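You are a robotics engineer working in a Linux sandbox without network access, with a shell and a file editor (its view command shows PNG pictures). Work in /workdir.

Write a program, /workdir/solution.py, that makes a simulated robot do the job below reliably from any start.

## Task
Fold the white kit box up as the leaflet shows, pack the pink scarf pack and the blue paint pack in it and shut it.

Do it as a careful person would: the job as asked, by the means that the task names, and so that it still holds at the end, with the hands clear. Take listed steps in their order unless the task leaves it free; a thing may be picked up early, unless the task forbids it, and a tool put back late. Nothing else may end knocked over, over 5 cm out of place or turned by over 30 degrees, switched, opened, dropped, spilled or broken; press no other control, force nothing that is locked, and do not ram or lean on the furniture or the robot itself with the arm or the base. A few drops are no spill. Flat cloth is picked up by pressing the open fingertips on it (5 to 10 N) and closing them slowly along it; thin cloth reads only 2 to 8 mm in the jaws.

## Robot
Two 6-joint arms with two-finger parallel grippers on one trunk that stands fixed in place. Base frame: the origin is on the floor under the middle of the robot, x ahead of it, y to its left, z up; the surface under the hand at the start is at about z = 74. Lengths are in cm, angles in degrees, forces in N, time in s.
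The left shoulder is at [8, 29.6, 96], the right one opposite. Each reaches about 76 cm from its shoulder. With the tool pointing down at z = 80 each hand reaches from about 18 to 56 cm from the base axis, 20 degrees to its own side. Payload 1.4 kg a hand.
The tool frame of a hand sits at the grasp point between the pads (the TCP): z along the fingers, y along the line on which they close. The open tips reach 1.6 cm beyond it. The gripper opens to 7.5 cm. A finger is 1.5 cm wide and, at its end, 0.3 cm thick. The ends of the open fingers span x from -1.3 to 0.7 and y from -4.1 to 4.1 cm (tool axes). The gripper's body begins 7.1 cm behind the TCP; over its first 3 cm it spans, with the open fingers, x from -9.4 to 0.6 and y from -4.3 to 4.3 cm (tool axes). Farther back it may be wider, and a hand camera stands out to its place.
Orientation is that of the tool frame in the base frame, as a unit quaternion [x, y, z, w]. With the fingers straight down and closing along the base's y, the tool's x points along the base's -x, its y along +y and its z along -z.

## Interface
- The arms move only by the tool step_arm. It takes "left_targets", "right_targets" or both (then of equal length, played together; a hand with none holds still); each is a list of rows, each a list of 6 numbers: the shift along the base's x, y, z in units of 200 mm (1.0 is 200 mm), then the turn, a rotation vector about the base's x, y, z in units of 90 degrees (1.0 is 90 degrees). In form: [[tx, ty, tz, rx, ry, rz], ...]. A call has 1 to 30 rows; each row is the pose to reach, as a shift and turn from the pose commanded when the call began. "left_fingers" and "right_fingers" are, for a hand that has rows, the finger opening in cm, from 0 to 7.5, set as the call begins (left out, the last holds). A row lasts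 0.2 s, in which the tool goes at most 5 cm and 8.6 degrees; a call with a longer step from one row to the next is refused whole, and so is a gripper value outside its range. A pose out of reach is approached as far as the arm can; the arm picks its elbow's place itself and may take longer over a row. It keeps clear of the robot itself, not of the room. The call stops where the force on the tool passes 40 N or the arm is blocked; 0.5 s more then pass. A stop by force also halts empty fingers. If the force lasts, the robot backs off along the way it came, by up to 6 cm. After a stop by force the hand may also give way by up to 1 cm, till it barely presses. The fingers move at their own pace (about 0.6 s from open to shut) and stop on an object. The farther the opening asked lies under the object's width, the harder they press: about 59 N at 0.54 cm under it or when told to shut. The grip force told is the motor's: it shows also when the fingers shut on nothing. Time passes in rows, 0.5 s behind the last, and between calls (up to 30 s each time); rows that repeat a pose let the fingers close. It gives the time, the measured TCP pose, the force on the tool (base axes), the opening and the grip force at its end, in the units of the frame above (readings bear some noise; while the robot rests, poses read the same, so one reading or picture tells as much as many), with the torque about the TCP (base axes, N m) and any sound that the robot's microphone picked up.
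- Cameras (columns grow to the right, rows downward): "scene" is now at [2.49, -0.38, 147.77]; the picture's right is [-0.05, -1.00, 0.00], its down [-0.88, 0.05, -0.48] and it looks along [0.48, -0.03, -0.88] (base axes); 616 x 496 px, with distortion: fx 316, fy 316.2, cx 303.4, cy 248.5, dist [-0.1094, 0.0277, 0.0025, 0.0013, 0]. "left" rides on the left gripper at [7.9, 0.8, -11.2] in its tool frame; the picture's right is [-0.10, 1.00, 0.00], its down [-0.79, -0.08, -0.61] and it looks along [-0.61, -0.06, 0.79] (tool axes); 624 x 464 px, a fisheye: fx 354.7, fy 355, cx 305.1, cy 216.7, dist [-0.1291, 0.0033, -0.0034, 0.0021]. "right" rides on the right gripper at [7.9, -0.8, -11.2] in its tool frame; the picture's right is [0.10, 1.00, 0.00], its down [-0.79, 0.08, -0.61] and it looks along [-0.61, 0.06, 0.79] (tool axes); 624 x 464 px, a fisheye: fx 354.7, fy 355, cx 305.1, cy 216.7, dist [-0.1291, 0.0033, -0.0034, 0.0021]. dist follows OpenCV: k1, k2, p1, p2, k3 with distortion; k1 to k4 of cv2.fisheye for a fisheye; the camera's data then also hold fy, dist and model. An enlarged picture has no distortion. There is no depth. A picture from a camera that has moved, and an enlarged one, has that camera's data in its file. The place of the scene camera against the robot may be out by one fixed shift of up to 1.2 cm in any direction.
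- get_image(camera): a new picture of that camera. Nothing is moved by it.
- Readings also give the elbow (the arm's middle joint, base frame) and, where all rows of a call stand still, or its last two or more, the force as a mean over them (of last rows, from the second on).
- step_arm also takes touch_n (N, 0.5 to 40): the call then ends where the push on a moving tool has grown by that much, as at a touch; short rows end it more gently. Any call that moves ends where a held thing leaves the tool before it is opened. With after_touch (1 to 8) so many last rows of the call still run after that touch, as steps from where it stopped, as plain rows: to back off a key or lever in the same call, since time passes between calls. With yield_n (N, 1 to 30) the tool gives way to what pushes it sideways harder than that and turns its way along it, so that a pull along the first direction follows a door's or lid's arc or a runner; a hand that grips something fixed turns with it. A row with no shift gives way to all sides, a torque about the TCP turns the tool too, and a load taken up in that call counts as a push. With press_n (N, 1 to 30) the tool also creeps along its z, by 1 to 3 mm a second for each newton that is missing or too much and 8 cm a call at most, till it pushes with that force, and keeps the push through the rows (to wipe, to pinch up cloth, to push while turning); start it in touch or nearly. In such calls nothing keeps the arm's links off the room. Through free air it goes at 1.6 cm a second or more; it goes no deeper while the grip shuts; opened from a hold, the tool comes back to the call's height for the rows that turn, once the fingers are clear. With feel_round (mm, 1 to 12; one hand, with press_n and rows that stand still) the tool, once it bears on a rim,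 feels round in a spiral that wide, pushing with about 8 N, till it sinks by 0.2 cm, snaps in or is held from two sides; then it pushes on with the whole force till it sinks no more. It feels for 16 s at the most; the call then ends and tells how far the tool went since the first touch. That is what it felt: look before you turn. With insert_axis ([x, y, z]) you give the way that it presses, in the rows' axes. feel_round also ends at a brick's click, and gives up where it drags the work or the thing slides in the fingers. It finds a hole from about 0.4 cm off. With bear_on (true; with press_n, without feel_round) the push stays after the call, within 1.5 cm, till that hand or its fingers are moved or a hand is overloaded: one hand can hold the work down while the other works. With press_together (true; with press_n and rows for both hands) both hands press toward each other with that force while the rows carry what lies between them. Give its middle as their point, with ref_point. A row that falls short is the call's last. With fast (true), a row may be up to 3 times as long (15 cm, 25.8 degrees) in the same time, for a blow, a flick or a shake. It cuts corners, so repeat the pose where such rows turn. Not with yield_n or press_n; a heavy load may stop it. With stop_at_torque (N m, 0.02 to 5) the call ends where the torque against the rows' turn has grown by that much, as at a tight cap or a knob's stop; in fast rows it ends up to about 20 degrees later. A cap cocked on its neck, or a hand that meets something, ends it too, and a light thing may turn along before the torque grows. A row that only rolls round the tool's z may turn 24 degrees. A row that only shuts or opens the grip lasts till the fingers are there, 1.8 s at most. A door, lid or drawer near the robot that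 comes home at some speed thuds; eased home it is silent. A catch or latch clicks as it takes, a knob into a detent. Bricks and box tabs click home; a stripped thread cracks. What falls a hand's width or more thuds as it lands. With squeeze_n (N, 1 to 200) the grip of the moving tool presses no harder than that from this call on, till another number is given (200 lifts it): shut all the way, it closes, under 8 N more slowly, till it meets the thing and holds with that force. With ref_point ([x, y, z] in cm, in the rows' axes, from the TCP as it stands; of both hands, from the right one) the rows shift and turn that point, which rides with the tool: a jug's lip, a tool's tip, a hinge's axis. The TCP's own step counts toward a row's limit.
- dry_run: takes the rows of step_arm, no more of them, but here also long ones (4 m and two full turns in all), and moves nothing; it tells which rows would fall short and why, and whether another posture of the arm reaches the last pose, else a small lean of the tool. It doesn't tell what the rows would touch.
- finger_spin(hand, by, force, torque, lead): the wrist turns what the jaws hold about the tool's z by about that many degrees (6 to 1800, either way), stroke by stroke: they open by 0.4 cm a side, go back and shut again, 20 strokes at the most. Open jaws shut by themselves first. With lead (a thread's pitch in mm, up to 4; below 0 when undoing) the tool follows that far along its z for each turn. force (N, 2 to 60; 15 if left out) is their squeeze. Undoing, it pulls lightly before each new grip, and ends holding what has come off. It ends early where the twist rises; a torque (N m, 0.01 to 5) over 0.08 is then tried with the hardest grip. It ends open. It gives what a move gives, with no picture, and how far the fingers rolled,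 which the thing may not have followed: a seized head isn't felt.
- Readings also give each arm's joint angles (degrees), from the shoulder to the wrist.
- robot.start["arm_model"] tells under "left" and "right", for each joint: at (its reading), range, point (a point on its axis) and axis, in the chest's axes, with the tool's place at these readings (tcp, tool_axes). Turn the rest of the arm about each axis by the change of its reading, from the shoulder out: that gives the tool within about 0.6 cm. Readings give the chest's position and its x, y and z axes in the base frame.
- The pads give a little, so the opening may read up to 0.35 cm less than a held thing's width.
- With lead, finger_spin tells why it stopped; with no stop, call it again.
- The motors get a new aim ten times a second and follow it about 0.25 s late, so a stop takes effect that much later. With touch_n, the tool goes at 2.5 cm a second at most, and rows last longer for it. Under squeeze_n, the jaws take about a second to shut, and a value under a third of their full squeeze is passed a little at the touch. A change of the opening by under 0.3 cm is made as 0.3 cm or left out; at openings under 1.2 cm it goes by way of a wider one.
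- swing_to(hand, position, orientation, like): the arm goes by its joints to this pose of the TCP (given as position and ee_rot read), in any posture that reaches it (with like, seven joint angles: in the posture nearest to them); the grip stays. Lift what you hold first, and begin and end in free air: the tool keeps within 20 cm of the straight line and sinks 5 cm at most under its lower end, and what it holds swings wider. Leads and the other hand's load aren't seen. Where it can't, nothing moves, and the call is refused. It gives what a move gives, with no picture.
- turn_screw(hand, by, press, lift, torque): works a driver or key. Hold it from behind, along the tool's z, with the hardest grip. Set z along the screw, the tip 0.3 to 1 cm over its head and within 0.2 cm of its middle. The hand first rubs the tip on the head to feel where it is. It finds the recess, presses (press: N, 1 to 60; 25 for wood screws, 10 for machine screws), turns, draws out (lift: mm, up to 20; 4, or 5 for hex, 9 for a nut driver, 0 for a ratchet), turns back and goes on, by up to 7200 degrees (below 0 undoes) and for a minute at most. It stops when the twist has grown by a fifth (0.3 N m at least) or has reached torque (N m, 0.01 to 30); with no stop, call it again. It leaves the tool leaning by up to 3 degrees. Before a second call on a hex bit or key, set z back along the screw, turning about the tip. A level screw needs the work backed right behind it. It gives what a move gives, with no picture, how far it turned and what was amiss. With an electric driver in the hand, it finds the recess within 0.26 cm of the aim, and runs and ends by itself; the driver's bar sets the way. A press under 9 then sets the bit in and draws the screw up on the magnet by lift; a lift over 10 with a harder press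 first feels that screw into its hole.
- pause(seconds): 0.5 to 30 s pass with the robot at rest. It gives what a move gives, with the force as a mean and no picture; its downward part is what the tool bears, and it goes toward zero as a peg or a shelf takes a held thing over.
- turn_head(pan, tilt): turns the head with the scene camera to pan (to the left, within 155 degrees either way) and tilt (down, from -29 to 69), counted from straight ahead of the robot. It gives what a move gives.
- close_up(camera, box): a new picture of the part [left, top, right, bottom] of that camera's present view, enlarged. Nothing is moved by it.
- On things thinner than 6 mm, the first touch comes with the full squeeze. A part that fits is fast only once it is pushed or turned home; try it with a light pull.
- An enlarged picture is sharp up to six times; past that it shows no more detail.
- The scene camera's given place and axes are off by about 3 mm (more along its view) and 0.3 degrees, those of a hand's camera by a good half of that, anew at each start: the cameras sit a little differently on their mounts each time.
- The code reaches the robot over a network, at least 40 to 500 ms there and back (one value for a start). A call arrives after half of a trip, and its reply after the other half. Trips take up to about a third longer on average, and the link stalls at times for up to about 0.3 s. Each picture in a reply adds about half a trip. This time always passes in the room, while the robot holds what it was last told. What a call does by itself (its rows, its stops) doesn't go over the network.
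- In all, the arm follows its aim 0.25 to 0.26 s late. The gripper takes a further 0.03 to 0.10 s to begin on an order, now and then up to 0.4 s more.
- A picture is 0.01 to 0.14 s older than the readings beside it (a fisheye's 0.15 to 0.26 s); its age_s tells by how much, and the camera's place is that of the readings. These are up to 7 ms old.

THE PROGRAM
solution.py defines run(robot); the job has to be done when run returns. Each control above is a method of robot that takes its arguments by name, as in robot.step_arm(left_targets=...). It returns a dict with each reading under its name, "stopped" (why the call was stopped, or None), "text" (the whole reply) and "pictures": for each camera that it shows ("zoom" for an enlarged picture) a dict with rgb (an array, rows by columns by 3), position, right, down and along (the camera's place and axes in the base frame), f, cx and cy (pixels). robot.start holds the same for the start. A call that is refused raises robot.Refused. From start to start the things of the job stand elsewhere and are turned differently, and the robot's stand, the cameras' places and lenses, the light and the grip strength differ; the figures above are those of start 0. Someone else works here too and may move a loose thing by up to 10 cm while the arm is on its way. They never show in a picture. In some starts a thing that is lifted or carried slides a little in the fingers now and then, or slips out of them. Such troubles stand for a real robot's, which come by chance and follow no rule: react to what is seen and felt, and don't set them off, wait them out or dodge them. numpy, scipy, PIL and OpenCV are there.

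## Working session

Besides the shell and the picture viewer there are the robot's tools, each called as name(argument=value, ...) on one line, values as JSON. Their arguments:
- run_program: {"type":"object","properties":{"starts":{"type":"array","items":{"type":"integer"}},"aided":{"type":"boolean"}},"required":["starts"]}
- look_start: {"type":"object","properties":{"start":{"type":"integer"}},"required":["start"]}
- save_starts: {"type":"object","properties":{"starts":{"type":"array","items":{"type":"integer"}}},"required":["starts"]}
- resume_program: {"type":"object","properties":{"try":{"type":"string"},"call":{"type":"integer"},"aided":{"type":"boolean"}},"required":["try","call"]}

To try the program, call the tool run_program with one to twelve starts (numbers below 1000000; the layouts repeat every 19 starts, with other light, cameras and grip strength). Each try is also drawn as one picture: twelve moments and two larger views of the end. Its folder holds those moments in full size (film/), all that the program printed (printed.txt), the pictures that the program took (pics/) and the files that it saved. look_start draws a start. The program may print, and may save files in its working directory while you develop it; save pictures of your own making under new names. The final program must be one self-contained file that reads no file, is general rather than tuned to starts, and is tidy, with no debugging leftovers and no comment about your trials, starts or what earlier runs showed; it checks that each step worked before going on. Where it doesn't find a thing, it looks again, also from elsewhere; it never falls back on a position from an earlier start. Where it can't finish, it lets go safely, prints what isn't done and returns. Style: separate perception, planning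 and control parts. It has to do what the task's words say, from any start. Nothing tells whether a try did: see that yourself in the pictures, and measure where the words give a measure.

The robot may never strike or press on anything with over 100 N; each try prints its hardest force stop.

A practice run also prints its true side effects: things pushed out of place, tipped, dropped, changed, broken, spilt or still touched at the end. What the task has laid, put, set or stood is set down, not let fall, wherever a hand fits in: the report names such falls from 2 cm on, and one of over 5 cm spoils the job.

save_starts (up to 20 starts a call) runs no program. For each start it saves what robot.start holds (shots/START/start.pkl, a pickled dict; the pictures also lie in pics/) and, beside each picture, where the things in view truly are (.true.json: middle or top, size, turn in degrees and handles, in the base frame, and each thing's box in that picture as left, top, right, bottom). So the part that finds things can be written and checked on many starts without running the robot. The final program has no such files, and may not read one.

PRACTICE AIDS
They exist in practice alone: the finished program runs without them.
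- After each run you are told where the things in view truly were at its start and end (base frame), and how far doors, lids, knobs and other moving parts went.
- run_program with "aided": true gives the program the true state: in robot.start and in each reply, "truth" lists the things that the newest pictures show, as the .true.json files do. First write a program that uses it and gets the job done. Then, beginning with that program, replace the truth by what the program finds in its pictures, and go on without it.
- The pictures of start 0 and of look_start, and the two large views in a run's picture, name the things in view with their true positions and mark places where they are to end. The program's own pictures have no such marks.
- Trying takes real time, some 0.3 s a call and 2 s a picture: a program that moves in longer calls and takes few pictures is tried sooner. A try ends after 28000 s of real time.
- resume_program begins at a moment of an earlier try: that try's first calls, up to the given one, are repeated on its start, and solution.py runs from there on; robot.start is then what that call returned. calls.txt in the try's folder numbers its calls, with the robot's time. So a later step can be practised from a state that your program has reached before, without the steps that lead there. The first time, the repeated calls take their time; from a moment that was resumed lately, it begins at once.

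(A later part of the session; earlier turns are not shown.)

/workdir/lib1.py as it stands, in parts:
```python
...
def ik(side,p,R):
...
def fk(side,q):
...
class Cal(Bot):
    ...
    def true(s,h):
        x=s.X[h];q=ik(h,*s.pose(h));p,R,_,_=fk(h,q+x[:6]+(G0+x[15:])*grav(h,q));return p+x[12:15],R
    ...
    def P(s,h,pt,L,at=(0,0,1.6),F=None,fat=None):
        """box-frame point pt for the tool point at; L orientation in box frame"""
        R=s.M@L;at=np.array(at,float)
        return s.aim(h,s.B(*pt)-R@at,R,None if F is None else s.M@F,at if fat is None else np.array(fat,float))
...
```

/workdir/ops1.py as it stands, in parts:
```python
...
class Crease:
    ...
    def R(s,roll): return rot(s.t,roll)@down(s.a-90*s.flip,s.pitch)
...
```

```bash
cd /workdir; cat ops1.py; cat tools/mk.sh; ls tools runs
```

```text
CREASE={'right side':((0,8.65),90,4.98),'left side':((0,-8.65),-90,4.98),'inner wall':((13.93,0),0,4.83),
        'right lid wing':((-22,8.2),90,4.17),'left lid wing':((-22,-8.2),-90,4.17),'lid flap':((-28.56,0),180,4.17)}
def body_gap(h,p,R):
    q=ik(h,p,R)
    if q is None: return -99
    _,_,P,_=fk(h,q);g=[]
    for x,r in ((P[3],5),(P[4],4.5),(p+R@[7.9,0,-11.2],2.8),(p+R@[-4.4,0,-10],5.5),((P[2]+P[3])/2,4)):
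        g.append(np.hypot(max(x[0]-14.5,0),max(x[2]-90,87-x[2],0))-r)
        g.append(np.hypot(np.linalg.norm(x[:2]-P[0][:2]),max(x[2]-100,88-x[2],0))-r-5)
    return min(min(g),(p+R@[7.9,0,-11.2])[2]-74-3)
def score(b,h,poses):
    return min(min(margin(h,b.B(*pt)-b.M@L@[0,0,1.6],b.M@L),25,5*body_gap(h,b.B(*pt)-b.M@L@[0,0,1.6],b.M@L)) for pt,L in poses)
class Crease:
    def __init__(s,b,name,hands=('left','right')):
        s.b=b;s.name=name;o,a,s.L=CREASE[name];s.o=np.r_[o,0.];s.e=heading(a);s.t=np.cross(s.e,Z);s.a=a;best=None
        for h in hands:
            for s.flip in (1,-1):
                for s.pitch in range(-20,36,5):
                    v=score(b,h,[(s.pt(y,z),s.R(r)) for y,z,r in ((2,0,0),(2,7,0),(1,2,50),(-2,2,55),(0,7,30))])-abs(s.pitch)*.3
                    if best is None or v>best[0]: best=v,h,s.flip,s.pitch
        v,s.h,s.flip,s.pitch=best;print(name,best)
    def pt(s,y,z): return s.o+y*s.e+z*Z
    def R(s,roll): return rot(s.t,roll)@down(s.a-90*s.flip,s.pitch)
    def P(s,y,z,roll,F=0,w=0,mid=False):
        return s.b.P(s.h,s.pt(y,z),s.R(roll),(0,-s.flip*w/2,1.6),-F*Z,(0,0,1.6) if mid else None)
    def inner(s): return (s.b.tips(s.h)[s.flip<0]-s.o)@s.e
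    def now(s): return s.b.T[s.name]['now']+(s.b.T['wall top']['now'] if s.name=='inner wall' else 0)
    def seat(s,d,sq,press):
        b,h=s.b,s.h;b.box();L=s.L*np.cos(np.radians(s.now()));W=min(7.4,L+d+1)
        b.go(h,s.P(-d-.2,7,0,0,W),W)
        b.go(h,[s.P(-d-.2,1,0,0,W),s.P(-d-.2,.2,-1,press,W,True)],step=2)
        b.go(h,s.P(-d,.2,-1,press,L+d+.1,True),0,squeeze_n=sq,hold=7);b.st(h,'seat')
    def lift(s,d=1.4,sq=14,press=18,top=48,turn=12):
        b,h=s.b,s.h;s.seat(d,sq,press);y=s.inner();w=b.W(h)
        b.go(h,[s.P(y,.2,t,press,w-t/80) for t in np.linspace(0,top,int(top/turn)+1)[1:]],turn=25,step=10,fast=True);b.st(h,'rolled')
        b.go(h,s.P(y,.3,top,4,7.4),7.4,hold=1)
        b.go(h,[s.P(y-.5,3,top*.8,0,7.4),s.P(y-1,7,0,0,7.4)])
    def overfold(s,top=54,wait=20):
        b,h=s.b,s.h;th=np.radians(s.now());s.seat(.4,10,8);dep=s.L*np.sin(th)
        r=s.L-dep
        b.go(h,[s.P(s.L/2*np.cos(t),.2+s.L*np.sin(t)-dep,0,2) for t in np.linspace(th,np.pi/2,4)[1:]],0,squeeze_n=50,hold=3);b.st(h,'pinch')
        arc=lambda t:s.P(-r*np.sin(np.radians(t)),.125+r*np.cos(np.radians(t)),t,2)
        b.go(h,[arc(t) for t in np.linspace(0,top,8)]);b.st(h,'over')
        b.call('pause',seconds=wait)
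        b.go(h,[arc(t) for t in np.linspace(top,0,8)])
        b.go(h,b.cmd[h],2.5,hold=2)
        b.go(h,s.P(.2,8,0))
    def fold(s,goal=78):
        for k in range(6):
            if s.now()>goal: break
            s.lift() if s.now()<25 else s.overfold()
            s.b.st(s.h,'done')
PARK={'left':([28,38,98],down(0,10)),'right':([28,-38,98],down(0,10))}
def park(b,h):
    p,R=b.cmd[h];b.go(h,[(np.r_[p[:2],max(p[2],90)],R),PARK[h]])
def natural(b,h,pt,pitch,roll=0,spin=0):
    p=b.B(*pt);az=np.degrees(np.arctan2(p[1]-(30 if h=='left' else -30),p[0]-6))
    return down(az-b.a,pitch,roll)@rot(Z,spin)
def hold(b,h,pt,L,F=14):
    b.go(h,b.P(h,(*pt,9),L),0)
    b.go(h,[b.P(h,(*pt,1),L),b.P(h,(*pt,0),L)],step=2)
    z=b.tips(h)[0]
    b.go(h,b.P(h,z,L,F=-F*Z),step=1);b.st(h,'hold')
def unhold(b,h):
    b.go(h,b.pose(h),step=1);b.rel(h,9*Z)
def ear(b,h,su,sv,L,top=135,wait=5):
    b.box()
    def P(be,z=2.6,F=1,r=4.3,gap=.6):
        t=np.radians(be);d=np.array([su*np.cos(t),-sv*np.sin(t),0]);n=np.array([su*np.sin(t),sv*np.cos(t),0])
        return b.P(h,np.array([su*7.82,sv*8.9,z])+r*d+gap*n,L,F=-F*n)
    b.go(h,P(0,9,0,gap=2),0)
    b.go(h,P(0,2.6,0,gap=2),step=2)
    b.go(h,[P(t) for t in np.linspace(0,top,10)],step=1.5);b.st(h,'ear')
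    b.call('pause',seconds=wait)
    b.go(h,[P(t,F=0) for t in np.linspace(top,60,5)]+[P(60,9,0)],step=2);b.st(h,'left it')
#!/bin/bash
cd /workdir; cat lib1.py ops1.py - > solution.py; python3 -m py_compile solution.py
runs:
002_start13
003_start13
004_start13
005_start13
006_start13
007_start13
008_start13
009_start13
010_start13
011_start13
012_start13
013_start13
014_start13
014_start16
015_start13
016_start13
017_start13
018_start13
019_start13
020_start13
021_start13
022_start13
022_start16
023_start16
024_start16
025_start16
026_start16

tools:
cal0.py
cal1.py
fit0.py
geo.py
kin.py
mk.sh
mont.py
top.py
```

View /workdir/start0/pics/000_scene.png

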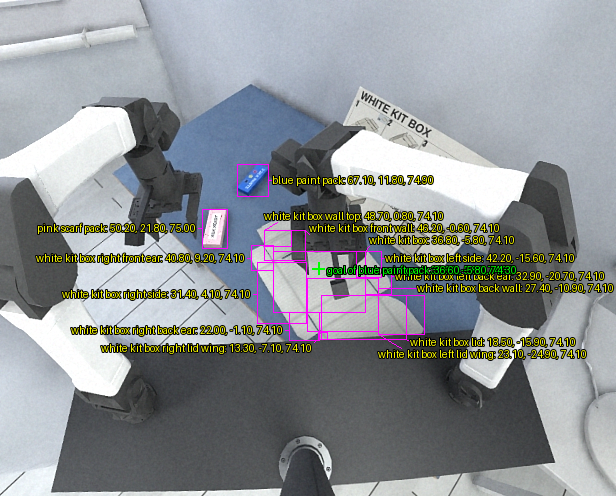

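```bash
cd /workdir; ls runs/024_start16 runs/024_start16/* | head -60; cat runs/024_start16/calls.txt | tail -30; ls pics; cat tools/fit0.py
```

```text
runs/024_start16/calls.txt
runs/024_start16/film.png
runs/024_start16/log.pkl
runs/024_start16/printed.txt
runs/024_start16/solution.py

runs/024_start16:
calls.txt
film
film.png
log.pkl
pics
printed.txt
solution.py

runs/024_start16/film:
00_0s.png
01_10s.png
02_15s.png
03_26s.png
04_31s.png
05_62s.png
06_68s.png
07_79s.png
08_85s.png
09_111s.png
10_119s.png
11_119s.png

runs/024_start16/pics:
000_left.json
000_left.png
000_right.json
000_right.png
000_scene.json
000_scene.png
003_scene.json
003_scene.png
061_scene.json
061_scene.png
18 31.0 s step_arm
19 32.8 s step_arm
20 34.9 s step_arm
21 55.5 s pause
22 57.6 s step_arm
23 59.0 s step_arm
24 60.0 s step_arm
25 61.8 s step_arm
26 64.0 s step_arm
27 66.1 s step_arm
28 67.5 s step_arm
29 68.7 s step_arm
30 70.7 s step_arm
31 71.9 s step_arm
32 74.1 s step_arm
33 76.3 s step_arm
34 78.1 s step_arm
35 79.3 s step_arm
36 81.4 s step_arm
37 82.8 s step_arm
38 84.5 s step_arm
39 86.7 s step_arm
40 88.5 s step_arm
41 90.7 s step_arm
42 111.2 s pause
43 113.4 s step_arm
44 115.2 s step_arm
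45 116.1 s step_arm
46 119.1 s step_arm
47 119.2 s get_image
import sys; sys.path.insert(0,'/workdir')
from lib0 import *
import cv2
from scipy import ndimage as ndi
from scipy.optimize import least_squares
from PIL import Image
HALF=[(18.76,0),(18.76,2.93),(19.06,3.12),(19.06,6.18),(18.76,6.37),(18.76,7.99),(13.28,8.32),(13.28,8.8),(13.8,8.88),(13.8,12.45),(11.84,13.45),(7.85,13.45),(7.85,13.63),(-7.83,13.63),(-7.83,13.45),(-11.6,13.45),(-13.57,12.48),(-13.57,8.9),(-13.26,8.6),(-13.26,8.2),(-13.82,8.2),(-13.98,8.98),(-14.55,9.83),(-15.46,10.67),(-16.86,11.55),(-18.55,12.37),(-26.17,12.37),(-27.8,8.2),(-28.56,8.2),(-28.56,7.62),(-32.73,6.45),(-32.73,0)]
OUT=np.array(HALF+[(x,-y) for x,y in HALF[::-1][1:-1]])
def samples(step=.4):
    P=[];N=[];I=[]
    for i,(a,b) in enumerate(zip(OUT,np.roll(OUT,-1,0))):
        L=np.linalg.norm(b-a)
        if L<1: continue
        t=(b-a)/L
        for s in np.arange(.3,L-.29,step): P.append(a+s*t);N.append([t[1],-t[0]]);I.append(i)
    return np.c_[P,np.full(len(P),.25)],np.c_[N,np.zeros(len(P))],np.array(I)
SP,SN,SI=samples()
def moved(cam,x):
    R=Rot.from_rotvec(x[3:]).as_matrix();c=dict(cam)
    c['position']=np.array(cam['position'])+x[:3]
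    for k in('right','down','along'): c[k]=R@np.array(cam[k])
    return c
def samp(im,xy): return ndi.map_coordinates(im,[xy[...,1],xy[...,0]],order=1,mode='constant',cval=0)
def fit(cam,P,N):
    rgb=cam['rgb'].astype(float);s=rgb.sum(2)+1
    blue=(rgb[...,2]-rgb[...,0])/s
    tab=(blue>.09)&(s>120); card=(blue<.06)&(s>380)
    sc=ndi.gaussian_filter(tab*1.,2),ndi.gaussian_filter(card*1.,2)
    ok=(P-cam['position'])@cam['along']>3;P=P[ok];N=N[ok]
    best=None
    for rx in np.arange(-7,7.1,1.):
        for ry in np.arange(-7,7.1,1.):
            for rz in (-4,-2,0,2,4):
                r=np.radians(rx*cam['right']+ry*cam['down']+rz*cam['along'])
                c=moved(cam,np.r_[0,0,0,r])
                v=(samp(sc[0],project(c,P[::2]+.6*N[::2]))*samp(sc[1],project(c,P[::2]-.6*N[::2]))).sum()
                if best is None or v>best[0]: best=v,np.r_[0,0,0,r]
    x=best[1];red=ndi.gaussian_filter(rgb[...,0],.7)
    for rng in [18,12,8,4,3]:
        c=moved(cam,x);p=project(c,P);t=project(c,P+.05*np.cross(Z,N))-p;n=np.c_[t[:,1],-t[:,0]];n/=np.linalg.norm(n,axis=1)[:,None]
        n*=np.sign(((project(c,P+.05*N)-p)*n).sum(1))[:,None]
        ds=np.arange(-rng,rng+.1,.25);L=p[:,None]+ds[None,:,None]*n[:,None]
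        g=samp(red,L-n[:,None])-samp(red,L+n[:,None])
        g*=(samp(sc[0],L+7*n[:,None])>.5)*(samp(sc[1],L-5*n[:,None])>.5)
        k=g.argmax(1);good=(g.max(1)>25)&(k>0)&(k<len(ds)-1)
        q=p+ds[k][:,None]*n
        f=lambda x:np.r_[((project(moved(cam,x),P[good])-q[good])*n[good]).sum(1),x[:3]/3,x[3:]*5]
        r=least_squares(f,x,loss='soft_l1',f_scale=.7);x=r.x
    cov=np.linalg.inv(r.jac.T@r.jac)
    return x,good.sum(),np.median(np.abs(r.fun[:-6])),cov,(P[good],q[good],n[good],SI[ok][good])
if __name__=='__main__':
  for run in sys.argv[1:]:
    data,T=pickle.load(open(f'runs/{run}/data.pkl','rb'))
    c=np.r_[T['white kit box']['centre'][:2],74.];d=np.array(T['inner wall']['centre'])-T['lid']['centre'];a=np.degrees(np.arctan2(d[1],d[0]))
    M=rot(Z,a);P=c+SP@M.T;N=SN@M.T
    res=[];ims=[]
    for h,pic,r,cmd in data:
        x,n,e,cov,obs=fit(pic,P,N)
        p=np.array(r[h+'_position']);R=Rot.from_quat(r[h+'_ee_rot']).as_matrix()
        dR=Rot.from_rotvec(x[3:]).as_matrix();pt=pic['position']+x[:3]+dR@(p-pic['position'])
        res.append((h,p,R,pt,dR@R,n,e,cov,cmd,obs,{k:v for k,v in pic.items() if k!='rgb'},x))
        im=pic['rgb'].copy()
        for u,v in project(moved(pic,x),P):
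            if 0<u<624 and 0<v<464: cv2.circle(im,(int(u),int(v)),1,(255,0,0))
        ims.append(im)
        if len(res)%4==0: print(h,'dp',pt-p,'dR',np.degrees(x[3:]),n,round(e,2))
    pickle.dump((res,c,a),open(f'runs/{run}/fit.pkl','wb'))
    Image.fromarray(np.vstack([np.hstack(ims[i:i+16:4]) for i in (0,24)])).resize((1872,696)).save('/tmp/a.png')
```

View /workdir/runs/024_start16/film.png

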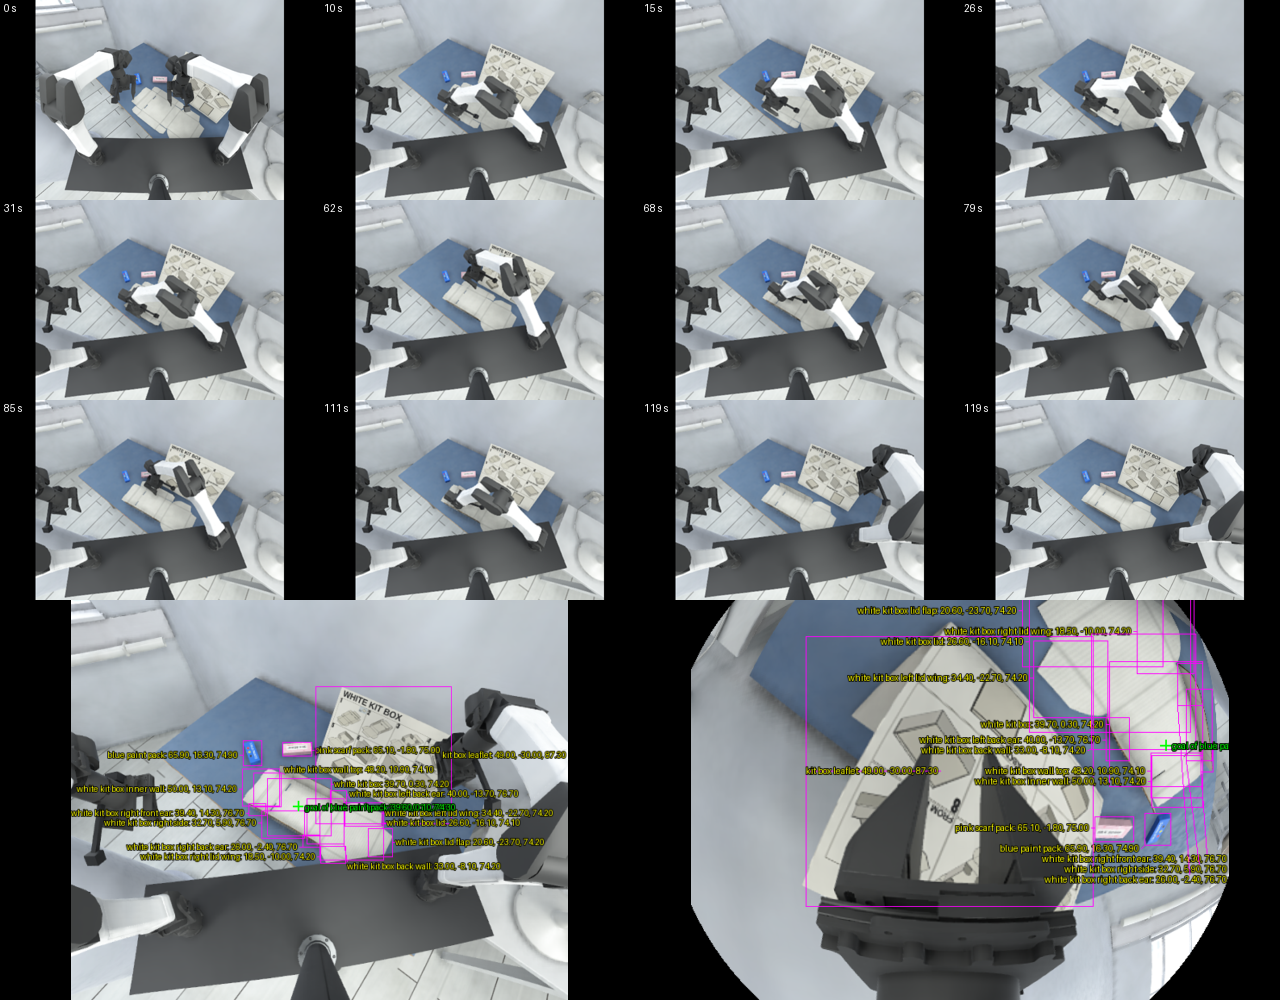

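```bash
cd /workdir; cat tools/cal1.py; cat tools/cal0.py; python3 - <<'E'
import pickle
d=pickle.load(open('runs/026_start16/dry.pkl','rb'))
print(len(d))
for m,poses,t in d[:6]+d[-6:]:
    print(m,{h:len(v) for h,v in poses.items()},t[:400])
E
```

```text
import sys; sys.path.insert(0,'/workdir')
from lib0 import *
from scipy.optimize import least_squares
def grav(h,q):
    p,R,P,A=fk(h,q)
    pts=[(P[1]+P[2])/2,(P[2]+P[3])/2,(P[3]+P[4])/2,P[4]+R@[0,0,6]];ms=[1.5,1.,.45,.9]
    tau=np.zeros(6)
    for j in range(1,6):
        for k,(x,m) in enumerate(zip(pts,ms)):
            if k>=min(j-1,3): tau[j]+=A[j]@np.cross((x-P[j])/100,-9.81*m*Z)
    return tau
G0=np.array([0,.05,.15,.35,1.2,0])
for run in sys.argv[1:]:
  res,c,a=pickle.load(open(f'runs/{run}/fit.pkl','rb'))
  print(run,c,a)
  for h in ['right','left']:
    D=[r for r in res if r[0]==h and np.sqrt(np.diag(r[7])[:3].sum())<.35]
    Q=[ik(h,r[1],r[2]) for r in D];G=[grav(h,q) for q in Q]
    def pred(x,i):
        p,R,_,_=fk(h,Q[i]+x[:6]+(G0+x[15:21])*G[i])
        p=p+R@x[6:9];R=R@Rot.from_rotvec(np.radians(x[9:12])).as_matrix()
        return p+x[12:15],R
    def f(x):
        o=[]
        for i,r in enumerate(D):
            p,R=pred(x,i);o.append(np.r_[p-r[3],np.degrees(Rot.from_matrix(R@r[4].T).as_rotvec())/3]/.08)
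        return np.r_[np.ravel(o),x[:6]/2,x[6:9]/.15,x[9:12]/.2,x[12:15]/.1,x[15:]/[.01,.05,.07,.2,.4,.01]]
    s=least_squares(f,np.zeros(21));e=s.fun[:6*len(D)].reshape(-1,6)*.08
    print(h,np.sqrt((e**2).mean(0))*[1,1,1,3,3,3]); print([round(float(x),3) for x in s.x])
import sys; sys.path.insert(0,'/workdir')
from lib0 import *
from scipy.optimize import least_squares
def grav(h,q):
    p,R,P,A=fk(h,q)
    pts=[(P[1]+P[2])/2,(P[2]+P[3])/2,(P[3]+P[4])/2,P[4]+R@[0,0,6]];ms=[1.5,1.,.45,.9]
    tau=np.zeros(6)
    for j in range(1,6):
        for k,(x,m) in enumerate(zip(pts,ms)):
            if k>=min(j-1,3): tau[j]+=A[j]@np.cross((x-P[j])/100,-9.81*m*Z)
    return tau
for run in sys.argv[1:]:
  res,c,a=pickle.load(open(f'runs/{run}/fit.pkl','rb'))
  for h in ['right','left']:
    D=[r for r in res if r[0]==h and np.sqrt(np.diag(r[7])[:3].sum())<.35]
    Q=[ik(h,r[1],r[2]) for r in D];G=[grav(h,q) for q in Q];LAG=[q-ik(h,*r[8]) for q,r in zip(Q,D)]
    def pred(x,i,mode):
        q=Q[i]+x[:6]
        if 'g' in mode: q=q+x[18:24]*G[i]
        if 's' in mode: q=q+x[24:30]*np.sin(np.radians(Q[i]))+x[30:36]*np.cos(np.radians(Q[i]))
        if 'b' in mode: q=q+x[36:42]*np.tanh(LAG[i]/.1)
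        p,R,_,_=fk(h,q)
        if 'c' in mode: p=p+R@x[6:9];R=R@Rot.from_rotvec(np.radians(x[9:12])).as_matrix()
        if 'w' in mode:
            W=Rot.from_rotvec(np.radians(x[15:18])).as_matrix();p=W@(p-c)+c+x[12:15];R=W@R
        return p,R
    for mode in ['','c','cw','cwg','cwgb','cwgs','cwgsb']:
        def f(x):
            o=[]
            for i,r in enumerate(D):
                p,R=pred(x,i,mode);o.append(np.r_[p-r[3],np.degrees(Rot.from_matrix(R@r[4].T).as_rotvec())/3])
            return np.r_[np.ravel(o),x[:6]*.01,x[6:12]*.2,x[12:18]*.2,x[18:]*.03]
        s=least_squares(f,np.zeros(42));e=s.fun[:6*len(D)].reshape(-1,6)
        print(run,h,len(D),mode.ljust(6),'rms',np.sqrt((e**2).mean(0))*[1,1,1,3,3,3],'q0',s.x[:6], s.x[6:18] if mode=='cw' else s.x[18:24] if mode=='cwg' else s.x[36:] if mode=='cwgb' else '')
330
body {'right': 28} right hand would fall short: row 24, 25, 26, 27, 28 (row 24: the arm would meet the robot's body; short by 1.0 cm and 0.0 degrees; no clear posture reaches the last pose from here)
pair {'left': 28, 'right': 28} left hand would fall short: row 1, 2, 3, 4, 5, 6, 7, 8, 9, 10, 11 (row 1: the arm would meet the robot's body; short by 1.2 cm and 2.0 degrees; another posture of the arm reaches the last pose)
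right hand would fall short: row 10 (row 10: the arm would meet the other arm; short by 0.3 cm and 0.0 degrees; another posture of the arm reaches the last pose)
pair {'left': 28, 'right': 28} every row is in reach
body {'left': 28} left hand would fall short: row 17, 18, 19, 20, 21, 22, 23, 24, 25, 26, 27, 28 (row 17: the arm would meet the robot's body; short by 1.0 cm and 0.0 degrees; no clear posture reaches the last pose from here)
pair {'left': 28, 'right': 28} left hand would fall short: row 1 (row 1: the arm would meet the other arm; short by 7.4 cm and 53.0 degrees; another posture of the arm reaches the last pose)
right hand would fall short: row 1 (row 1: the arm would meet the other arm; short by 9.8 cm and 23.0 degrees; no clear posture reaches the last pose from here; it does with the tool turned by [15.0, 3.0, -2.0] degrees about the base axes)
pair {'left': 28, 'right': 28} every row is in reach
body {'right': 28} right hand would fall short: row 17, 18, 19, 20, 21, 22, 23, 24, 25, 26, 27, 28 (row 17: the arm would meet the robot's body; short by 1.2 cm and 0.0 degrees; no clear posture reaches the last pose from here)
pair {'left': 28, 'right': 28} right hand would fall short: row 1, 2, 3, 4, 5, 6, 7, 8, 9, 10, 11, 12, 13, 15 (row 1: the arm would meet the robot's body; short by 3.7 cm and 9.0 degrees; another posture of the arm reaches the last pose)
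pair {'left': 28, 'right': 28} left hand would fall short: row 14 (row 14: the arm would meet the other arm; short by 0.6 cm and 0.0 degrees; no clear posture reaches the last pose from here; it does with the tool turned by [-25.0, -9.0, 15.0] degrees about the base axes)
right hand would fall short: row 1, 2, 3, 4, 5, 6, 7, 8, 9, 10, 11, 12, 13, 14 (row 1: the arm would meet the robot's body; short by 1.0 cm and 2.0 degrees; a
body {'left': 28} left hand would fall short: row 1, 2, 3, 4, 5, 6, 7, 8, 9, 10, 11, 12, 13, 14, 15, 16, 17, 18, 19, 20, 21, 22, 23, 24, 25, 26, 27, 28 (row 1: the arm would meet the other arm; short by 13.8 cm and 64.0 degrees; no clear posture reaches the last pose from here)
pair {'left': 28, 'right': 28} right hand would fall short: row 26, 27, 28 (row 26: the arm can't take that pose from this posture; short by 0.3 cm and 0.0 degrees; no clear posture reaches the last pose from here)
pair {'left': 28, 'right': 28} left hand would fall short: row 1, 2, 3, 4, 5, 6, 7, 8, 9, 10, 11, 12, 13, 14, 15, 16, 17, 18, 19, 20, 21, 22, 23, 24, 25, 26, 27, 28 (row 1: the arm would meet the robot's body; short by 3.3 cm and 8.0 degrees; no clear posture reaches the last pose from here; it does with the tool turned by [-10.0, -8.0, -7.0] degrees about the base axes)
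```

```bash
cd /workdir; sed -n '/^def exp/,$p' runs/026_start16/solution.py; python3 - <<'E'
import pickle,re,collections
d=pickle.load(open('runs/026_start16/dry.pkl','rb'))
C=collections.Counter()
for m,poses,t in d:
    for l in t.split('\n'):
        k=re.match(r'(\w+) hand would fall short: row ([\d, ]+) \(row (\d+): ([^;]+);',l)
        if k: C[m,k[4],int(k[3])>1]+=1
        else: C[m,l[:50]]+=1
for k,v in sorted(C.items(),key=str): print(k,v)
E
python3 -c "
import pickle
s=pickle.load(open('/workdir/shots/0/start.pkl','rb'));print(s.keys());print(s['arm_model']['right'])"
```

```text
def exp(b):
    rng=np.random.default_rng(0);out=[]
    def rnd(h,p):
        sg=1 if h=='left' else -1
        az=np.degrees(np.arctan2(p[1]-30*sg,p[0]-6))
        return down(az,rng.uniform(-15,40),rng.uniform(-40,40))@rot(Z,rng.uniform(-110,110))
    def rows(h,poses):
        c,C=b.cmd[h]
        return [[float(x) for x in np.r_[(p-c)/20,Rot.from_matrix(R@C.T).as_rotvec()/(np.pi/2)]] for p,R in poses]
    home={'left':(np.array([30,36,92.]),down(0,10)),'right':(np.array([30,-36,92.]),down(0,10))}
    n=0
    while n<330:
        mode='pair' if n%3 else 'body'
        P={}
        if mode=='pair':
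            c=np.array([rng.uniform(28,48),rng.uniform(-15,15),rng.uniform(75,84)])
            d=heading(rng.uniform(20,160))
            A={'left':(c+15*d,c+rng.uniform(-2,2,3)),'right':(c-15*d,c+rng.uniform(-2,2,3))}
            for h in A:
                R=rnd(h,A[h][1]);P[h]=[(A[h][0]+(A[h][1]-A[h][0])*t,R) for t in np.linspace(0,1,28)]
        else:
            h='left' if n%2 else 'right'
            e=np.array([rng.uniform(10,16),rng.uniform(-25,25),rng.uniform(75,86)]);R=rnd(h,e+[10,0,0])
            P[h]=[(e+[26*(1-t),0,0],R) for t in np.linspace(0,1,28)]
        if min(margin(h,*w) for h in P for w in P[h][:20:3])<3: continue
        n+=1
        try: r=b.robot.dry_run(**{h+'_targets':rows(h,P[h]) for h in P})
        except b.robot.Refused as e: print('ref',e);continue
        out.append((mode,P,r['text']))
    pickle.dump(out,open('dry.pkl','wb'))
    for o in out[:5]: print(o[0],o[2][:500])
('body', "the arm would meet the robot's body", True) 81
('body', 'the arm would meet the other arm', False) 25
('body', 'the arm would meet the other arm', True) 4
('pair', "the arm can't take that pose from this posture", True) 10
('pair', "the arm would meet the robot's body", False) 57
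('pair', "the arm would meet the robot's body", True) 6
('pair', 'every row is in reach') 95
('pair', 'joint 4 at its end (1 is at the shoulder)', True) 7
('pair', 'joint 6 at its end (1 is at the shoulder)', True) 1
('pair', 'the arm would meet the other arm', False) 13
('pair', 'the arm would meet the other arm', True) 60
dict_keys(['stopped', 'text', 'clock', 'left_position', 'left_ee_rot', 'left_contact_force', 'left_wrist_torque', 'left_gripper_width', 'left_gripper_force', 'left_joint angles', 'left_elbow', 'right_position', 'right_ee_rot', 'right_contact_force', 'right_wrist_torque', 'right_gripper_width', 'right_gripper_force', 'right_joint angles', 'right_elbow', 'chest position', 'chest axes', 'head pan, tilt', 'pictures', 'arm_model'])
{'at': [44.47, 17.89, 0.0, 90.32, 71.71, 89.96, 44.41], 'range': [[-148.0, 173.0], [-88.0, 118.0], [0.0, 0.0], [2.0, 175.0], [-88.0, 88.0], [2.0, 178.0], [-118.0, 118.0]], 'point': [[6.0, -30.0, -4.09], [7.43, -28.6, 0.0], [7.43, -28.6, 0.0], [13.21, -22.92, 25.12], [31.16, -5.3, 23.17], [33.99, -2.53, 15.77], [31.17, -5.29, 12.24]], 'axis': [[0.0, 0.0, 1.0], [-0.7005, 0.7136, 0.0], [0.0, 0.0, 0.0], [-0.7005, 0.7136, 0.0], [-0.7005, 0.7136, 0.0], [-0.7136, -0.7005, -0.0015], [0.0005, 0.0016, -1.0]], 'slides': [False, False, False, False, False, False, False], 'tcp': [26.78, -5.27, -0.86], 'tool_axes': [[-1.0, -0.001, -0.0005], [-0.001, 1.0, 0.0016], [0.0005, 0.0016, -1.0]]}
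```

```bash
cd /workdir; cat > tools/col0.py <<'E'
import sys,re; sys.path.insert(0,'/workdir')
from lib1 import *
from scipy.optimize import least_squares
d=pickle.load(open('runs/026_start16/dry.pkl','rb'))
pair=[];body=[]
for m,poses,t in d:
    info={}
    for l in t.split('\n'):
        k=re.match(r'(\w+) hand would fall short: row ([\d, ]+) \(row (\d+): ([^;]+); short by ([\d.]+)',l)
        if k: info[k[1]]=(int(k[3]),k[4],float(k[5]))
    first=min([v[0] for v in info.values()]+[29])
    if first==1: continue
    why=[(h,v) for h,v in info.items() if v[0]==first]
    g=lambda i:{h:poses[h][i] for h in poses}
    ok=lambda i:all(ik(h,*w) is not None for h,w in g(i).items())
    if not ok(first-2): continue
    if m=='pair':
        pair.append((g(first-2),1))
        if why and 'other' in why[0][1][1] and ok(first-1): pair.append((g(first-1),0))
    for h in poses: body.append(({h:poses[h][first-2]},1))
    for h,v in why:
        if 'body' in v[1] and ok(first-1): body.append(({h:poses[h][first-1]},0))
def prep(S): return [({h:(w[0],w[1],fk(h,ik(h,*w))[2]) for h,w in s.items()},y) for s,y in S]
pair=prep(pair);body=prep(body);print(len(pair),sum(1-y for _,y in pair),len(body),sum(1-y for _,y in body))
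T0=np.array([[0,3.7,0,1.2],[-2.5,3.7,-4,2],[-7,2.2,-9,2.8],[-2,2.2,-9,2.8],[-4.4,0,-13,3.8],[-4.4,0,-18,4],[8,0.01,-12.5,2.6],[3.5,0,-13.5,2.]])
L0=np.array([3.6,3.6,4.,4.,4.5,4.5]);B0=np.array([14.5,88,90,50])
x0=np.r_[T0.ravel(),L0,B0]
def sph(x,p,R,P):
    T=x[:32].reshape(-1,4);L=x[32:38];Tm=T*[1,-1,1,1];T=np.r_[T,Tm[:4]]
    C=np.r_[p+T[:,:3]@R.T,[P[2]*.75+P[3]*.25,P[2]*.5+P[3]*.5,P[2]*.25+P[3]*.75,(P[3]+P[4])/2,P[3],P[2]]]
    return C,np.r_[T[:,3],L]
def gp(x,s):
    a,ra=sph(x,*s['left']);b,rb=sph(x,*s['right'])
    return (np.linalg.norm(a[:,None]-b[None],axis=2)-ra[:,None]-rb[None]).min()
def gb(x,s):
    (h,w),=s.items();a,r=sph(x,*w);X,z0,z1,Y=x[38:]
    g=np.hypot(np.maximum(a[:,0]-X,0),np.maximum(np.maximum(a[:,2]-z1,z0-a[:,2]),0))-r
    return g.min()
def res(x):
    o=[]
    for S,g in ((pair,gp),(body,gb)):
        for s,y in S:
            v=g(x,s);o.append(min(v,0) if y else max(v,0))
    return np.r_[np.array(o)/.4,(x-x0)/1.]
r=least_squares(res,x0,loss='soft_l1',max_nfev=25);x=r.x
print(x[:32].reshape(-1,4),x[32:])
for S,g in ((pair,gp),(body,gb)):
    print('free',np.sort([g(x,s) for s,y in S if y])[:25]);print('hit',np.sort([g(x,s) for s,y in S if not y])[::-1][:25])
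E
time python3 tools/col0.py
```

```text
191 42 468 85
[[ -0.8    3.82   0.39   0.87]
 [ -4.32   4.51  -4.61   1.08]
 [-12.47   6.32  -9.84   1.4 ]
 [  1.34   6.93  -8.3    0.26]
 [ -3.76   1.59 -12.16   1.02]
 [ -4.41  -1.12 -14.98   1.51]
 [  9.7   -0.77 -12.2    0.12]
 [  3.38   2.06 -12.43   1.41]] [ 3.61  3.22  1.03  0.98  0.56  4.5  16.55 83.   89.21 50.  ]
free [-1.53 -1.24 -1.2  -1.06 -0.83 -0.73 -0.71 -0.57 -0.4  -0.4  -0.38 -0.38 -0.37 -0.36 -0.35 -0.34 -0.32 -0.24 -0.23 -0.22 -0.2  -0.19 -0.19 -0.17 -0.17]
hit [6.07 3.24 2.41 2.18 2.13 1.93 1.71 1.36 1.3  1.29 1.19 0.98 0.98 0.96 0.93 0.9  0.85 0.83 0.75 0.67 0.61 0.52 0.47 0.47 0.45]
free [-1.41 -1.41 -1.4  -1.4  -1.4  -1.4  -1.4  -1.4  -1.4  -1.4  -0.67 -0.66 -0.51 -0.5  -0.48 -0.41 -0.41 -0.28 -0.26 -0.26 -0.26 -0.26 -0.26 -0.26 -0.26]
hit [ 1.19  0.95  0.77  0.77  0.56  0.51  0.48  0.46  0.32  0.14  0.13  0.11  0.11  0.11  0.09  0.04  0.04 -0.03 -0.03 -0.05 -0.08 -0.1  -0.11 -0.12 -0.12]
real	0m32.282s
user	0m34.034s
sys	0m0.113s
```

```bash
cd /workdir; python3 - <<'E'
src=open('tools/col0.py').read().split('r=least_squares')[0]
exec(src)
T=np.array([[0,3.7,0,1.2],[-3.5,3.7,-4,2.2],[-10,4.5,-9.8,3],[-1,4.5,-9.5,3],[-4.4,0,-13,3.8],[-4.4,0,-18,3.5],[8,0.01,-12.5,2.6],[3.5,0,-13.5,2.]])
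x=np.r_[T.ravel(),[3.6,3.6,3.6,3.5,3.5,4.5],[14.5,85,90,50]]
for S,g in ((pair,gp),(body,gb)):
    print('free',np.sort([g(x,s) for s,y in S if y])[:60:2]);print('hit',np.sort([g(x,s) for s,y in S if not y])[::-1][::2])
# closest features of the hits
for s,y in pair:
    if not y:
        a,ra=sph(x,*s['left']);b,rb=sph(x,*s['right']);D=np.linalg.norm(a[:,None]-b[None],axis=2)-ra[:,None]-rb[None]
        print(np.unravel_index(D.argmin(),D.shape)[0],np.unravel_index(D.argmin(),D.shape)[1],round(D.min(),1),end=' | ')
print()
for s,y in body:
    if not y:
        (h,w),=s.items();a,r=sph(x,*w);X,z0,z1,Y=x[38:]
        g=np.hypot(np.maximum(a[:,0]-X,0),np.maximum(np.maximum(a[:,2]-z1,z0-a[:,2]),0))-r;i=g.argmin()
        print(i,a[i].round(0),round(g[i],1),end=' | ')
E
```

```text
191 42 468 85
free [-5.95 -5.88 -5.57 -5.54 -5.41 -5.24 -5.14 -5.09 -4.99 -4.86 -4.78 -4.73 -4.54 -4.47 -4.42 -4.37 -4.31 -4.26 -4.21 -4.13 -4.09 -3.91 -3.86 -3.84 -3.79 -3.78 -3.7  -3.65 -3.61 -3.59]
hit [ 3.59  0.49  0.07 -0.62 -0.86 -0.98 -1.11 -1.31 -1.67 -1.71 -1.95 -2.24 -2.43 -2.79 -2.91 -3.04 -3.09 -3.19 -3.83 -3.91 -4.22]
free [-2.6  -2.6  -2.44 -1.96 -1.87 -1.42 -1.36 -1.25 -1.03 -0.99 -0.74 -0.62 -0.46 -0.34 -0.27 -0.22  0.22  0.3   0.34  0.43  0.49  0.53  0.75  0.8   0.84  0.86  0.93  0.94  0.97  1.13]
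hit [ 3.06  2.61  1.62  1.52  1.37  1.29  1.17  1.13  1.07  0.75  0.65  0.62  0.32  0.3   0.24  0.18  0.16 -0.01 -0.03 -0.06 -0.11 -0.17 -0.35 -0.42 -0.44 -0.46 -0.57 -0.62 -0.65 -0.74 -1.17 -1.39 -1.43
 -1.62 -1.73 -1.82 -1.88 -1.99 -2.21 -2.4  -2.6  -2.6  -2.92]
11 1 0.5 | 9 3 -1.7 | 2 3 -1.9 | 11 3 -0.8 | 11 3 -2.8 | 10 10 -2.4 | 11 2 -1.8 | 10 10 0.3 | 10 2 -3.9 | 11 3 -3.9 | 10 10 -2.4 | 2 2 0.1 | 10 2 -0.4 | 11 11 -0.6 | 11 2 -1.0 | 3 3 -2.7 | 5 10 -3.0 | 1 1 -3.2 | 11 3 -3.2 | 10 5 -1.1 | 11 2 3.6 | 11 10 -1.7 | 1 3 -1.2 | 6 4 -4.2 | 6 4 -4.5 | 10 10 -3.8 | 11 3 0.5 | 2 3 -0.9 | 6 4 -1.3 | 10 3 -3.0 | 3 3 -3.9 | 11 10 -0.9 | 1 3 -1.7 | 10 2 -2.9 | 11 1 -3.1 | 10 2 -1.1 | 4 2 -2.2 | 2 4 -2.8 | 4 10 -3.1 | 11 11 -3.3 | 10 3 -1.7 | 9 9 -2.0 | 
6 [18. -8. 90.] 1.2 | 10 [17. 18. 91.] -0.6 | 6 [17. -4. 82.] 1.2 | 4 [15. 11. 90.] -2.9 | 6 [17.  3. 85.] -0.2 | 8 [16. 16. 86.] 0.6 | 6 [17. 16. 88.] -0.4 | 11 [18.  0. 91.] 0.6 | 6 [17. 20. 87.] -0.4 | 6 [ 16. -25.  84.] -0.4 | 8 [16. 10. 84.] 0.7 | 10 [15. 12. 91.] -1.9 | 2 [13. -5. 92.] -0.6 | 6 [18.  9. 86.] 1.1 | 6 [ 17. -20.  92.] 0.2 | 6 [17. 30. 87.] 0.3 | 11 [ 19. -30.  90.] 1.4 | 0 [17. 11. 82.] 2.6 | 6 [18. -6. 85.] 1.0 | 10 [14.  7. 93.] -0.4 | 6 [17. 34. 90.] 0.3 | 6 [ 17. -26.  85.] -0.0 | 2 [ 16. -11.  91.] -1.4 | 6 [14. -4. 90.] -2.5 | 6 [11. 21. 89.] -2.6 | 6 [17. -1. 87.] -0.1 | 6 [13.  1. 88.] -2.6 | 1 [16.  1. 90.] -0.5 | 11 [18.  8. 86.] 0.3 | 6 [ 17. -12.  86.] -0.1 | 3 [ 17. -10.  91.] -0.1 | 6 [18. 10. 84.] 1.1 | 1 [17. -3. 90.] 0.2 | 6 [17. 16. 90.] 0.2 | 3 [ 18. -25.  87.] 0.2 | 6 [16. 27. 88.] -0.7 | 3 [ 17. -14.  90.] -0.5 | 6 [ 17. -22.  85.] -0.0 | 8 [17.  5. 86.] 1.5 | 11 [ 18. -12.  92.] 1.1 | 10 [17. 14. 93.] 1.3 | 10 [15.  8. 92.] -0.6 | 5 [16. -1. 91.] -1.8 | 11 [18. 15. 86.] 0.2 | 11 [ 19.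 -24.  90.] 1.5 | 10 [17.  7. 88.] -0.6 | 2 [ 10. -10.  91.] -1.9 | 2 [16. -3. 86.] -1.3 | 6 [ 18. -23.  84.] 0.6 | 11 [17. 19. 86.] -0.0 | 3 [ 16. -10.  87.] -1.7 | 6 [17. 12. 86.] -0.2 | 3 [ 20. -23.  88.] 2.7 | 5 [17.  6. 90.] -1.4 | 6 [ 17. -13.  84.] -0.1 | 3 [18. 16. 90.] 0.7 | 11 [ 18. -26.  92.] 0.7 | 6 [17. 19. 89.] 0.2 | 11 [ 16. -13.  88.] -1.7 | 7 [19. 16. 84.] 3.1 | 11 [ 17. -10.  88.] -0.5 | 6 [14. 16. 91.] -1.2 | 2 [ 16. -11.  86.] -2.0 | 6 [ 15. -10.  87.] -1.6 | 6 [ 18. -21.  87.] 1.3 | 6 [ 9. 15. 88.] -2.6 | 5 [17. -4. 89.] -1.0 | 6 [17. 30. 82.] 1.5 | 6 [ 17. -25.  87.] -0.1 | 6 [14.  8. 88.] -2.6 | 0 [17.  1. 85.] 1.6 | 6 [16. 25. 86.] -0.6 | 10 [15.  9. 88.] -2.2 | 6 [  9. -21.  90.] -2.4 | 5 [16. 13. 91.] -1.8 | 0 [17. -3. 85.] 1.1 | 11 [ 16. -19.  90.] -1.5 | 11 [15. 15. 90.] -2.3 | 10 [17.  1. 87.] -0.7 | 2 [14. -3. 93.] -0.4 | 8 [ 17. -23.  84.] 1.9 | 2 [15. 12. 86.] -2.1 | 2 [14. -8. 92.] -1.4 | 6 [17. 14. 86.] 0.3 | 11 [ 15. -22.  91.] -1.9 | 
```

```bash
cd /workdir; cat tools/top.py; python3 - <<'E'
import json,glob
for s in range(19):
    f=glob.glob(f'shots/{s}/pics/*scene.true.json')[0];T=json.load(open(f))
    T=T if isinstance(T,list) else T.get('things',T)
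    o={t['name']:t for t in T}
    g=lambda n:(o[n]['centre'][:2],o[n].get('yaw')) if n in o else None
    print(s,g('white kit box'),g('kit leaflet'),g('pink scarf pack'),g('blue paint pack'),[n for n in o if 'white kit' not in n and 'pack' not in n and 'leaflet' not in n])
print(o['kit leaflet'],o['pink scarf pack'],o['white kit box'],o['white kit box inner wall'])
E
```

```text
import json,pickle,numpy as np,cv2
from PIL import Image,ImageDraw
def project(p,P):
    d=P-np.array(p['position']);z=d@np.array(p['along']);x=d@np.array(p['right'])/z;y=d@np.array(p['down'])/z
    if p.get('model')=='radial':
        k1,k2,p1,p2,k3=p['dist'];r2=x*x+y*y;s=1+k1*r2+k2*r2*r2+k3*r2**3
        x,y=x*s+2*p1*x*y+p2*(r2+2*x*x),y*s+p1*(r2+2*y*y)+2*p2*x*y
    return x*p['f']+p['cx'],y*p.get('fy',p['f'])+p['cy']
S=3.6
W=Image.new('RGB',(5*396,4*432))
for i in range(19):
    s=pickle.load(open(f'shots/{i}/start.pkl','rb'));p=s['pictures']['scene']
    Y,X=np.meshgrid(55-np.arange(396)/S,110-np.arange(432)/S)
    x,y=project(p,np.stack([X,Y,X*0+74],-1))
    im=Image.fromarray(cv2.remap(p['rgb'],x.astype('f4'),y.astype('f4'),cv2.INTER_LINEAR))
    D=ImageDraw.Draw(im);D.text((3,3),str(i),fill=(255,0,0))
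    for a in range(0,110,10):
        for b in range(-50,51,10):
            u,v=(55-b)*S,(110-a)*S;r=2 if b==0 and a%50==0 else 0.7;D.ellipse([u-r,v-r,u+r,v+r],fill=(255,0,0))
    W.paste(im,((i%5)*396,(i//5)*432))
W.save('/tmp/a.png')
0 ([36.8, -5.8], 119.0) None ([50.2, 21.8], -4.0) ([67.1, 11.8], 146.0) []
1 ([34.0, -1.7], 152.0) None ([58.5, 13.2], 55.0) ([66.4, -2.8], -13.0) []
2 ([30.8, -15.2], 140.0) None ([40.7, 10.3], 8.0) ([58.4, 0.1], 98.0) []
3 ([37.0, -15.9], 117.0) None ([47.4, 8.2], -151.0) ([64.7, 6.3], -66.0) []
4 ([38.9, -5.9], 109.0) None ([56.4, 13.9], -49.0) ([70.2, 9.5], 57.0) []
5 ([29.2, -6.3], 153.0) None ([47.8, 17.4], -142.0) ([58.3, 6.4], -163.0) []
6 ([32.1, -19.9], 111.0) None ([49.9, 10.9], 33.0) ([59.4, 4.5], 163.0) []
7 ([36.0, -9.8], 112.0) None ([51.8, 14.3], 13.0) ([72.9, 7.3], -24.0) []
8 ([32.1, 0.0], 148.0) None ([39.0, 31.5], 95.0) ([49.5, 24.0], -176.0) []
9 ([29.9, -9.0], 126.0) None ([54.0, -4.5], -121.0) ([65.8, 5.1], -11.0) []
10 ([31.9, -9.0], 132.0) None ([59.5, -1.1], -75.0) ([67.4, 8.6], 153.0) []
11 ([34.6, -14.5], 130.0) None ([57.3, 13.0], 72.0) ([62.9, -2.5], -33.0) []
12 ([34.9, -14.7], 145.0) None ([44.5, 11.6], -174.0) ([68.9, 2.8], -53.0) []
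13 ([43.2, -8.0], 135.0) None ([57.3, 15.2], 109.0) ([69.4, 18.1], 127.0) []
14 ([33.3, -6.2], 134.0) None ([64.7, 3.0], -89.0) ([49.1, 15.5], -66.0) []
15 ([33.1, -10.5], 149.0) None ([52.5, 17.9], -120.0) ([62.3, 0.6], 29.0) []
16 ([40.0, -0.3], 141.0) None ([65.1, -1.8], 87.0) ([65.9, 16.3], -165.0) []
17 ([40.6, -11.1], 134.0) None ([56.7, 20.4], -134.0) ([67.7, 12.8], -138.0) []
18 ([36.9, -14.7], 117.0) None ([48.3, 10.6], 59.0) ([69.1, 6.1], 4.0) []Traceback (most recent call last):
  File "<stdin>", line 8, in <module>
KeyError: 'kit leaflet'
```

```bash
cd /workdir; python3 tools/top.py
```

```text
(no output)
```

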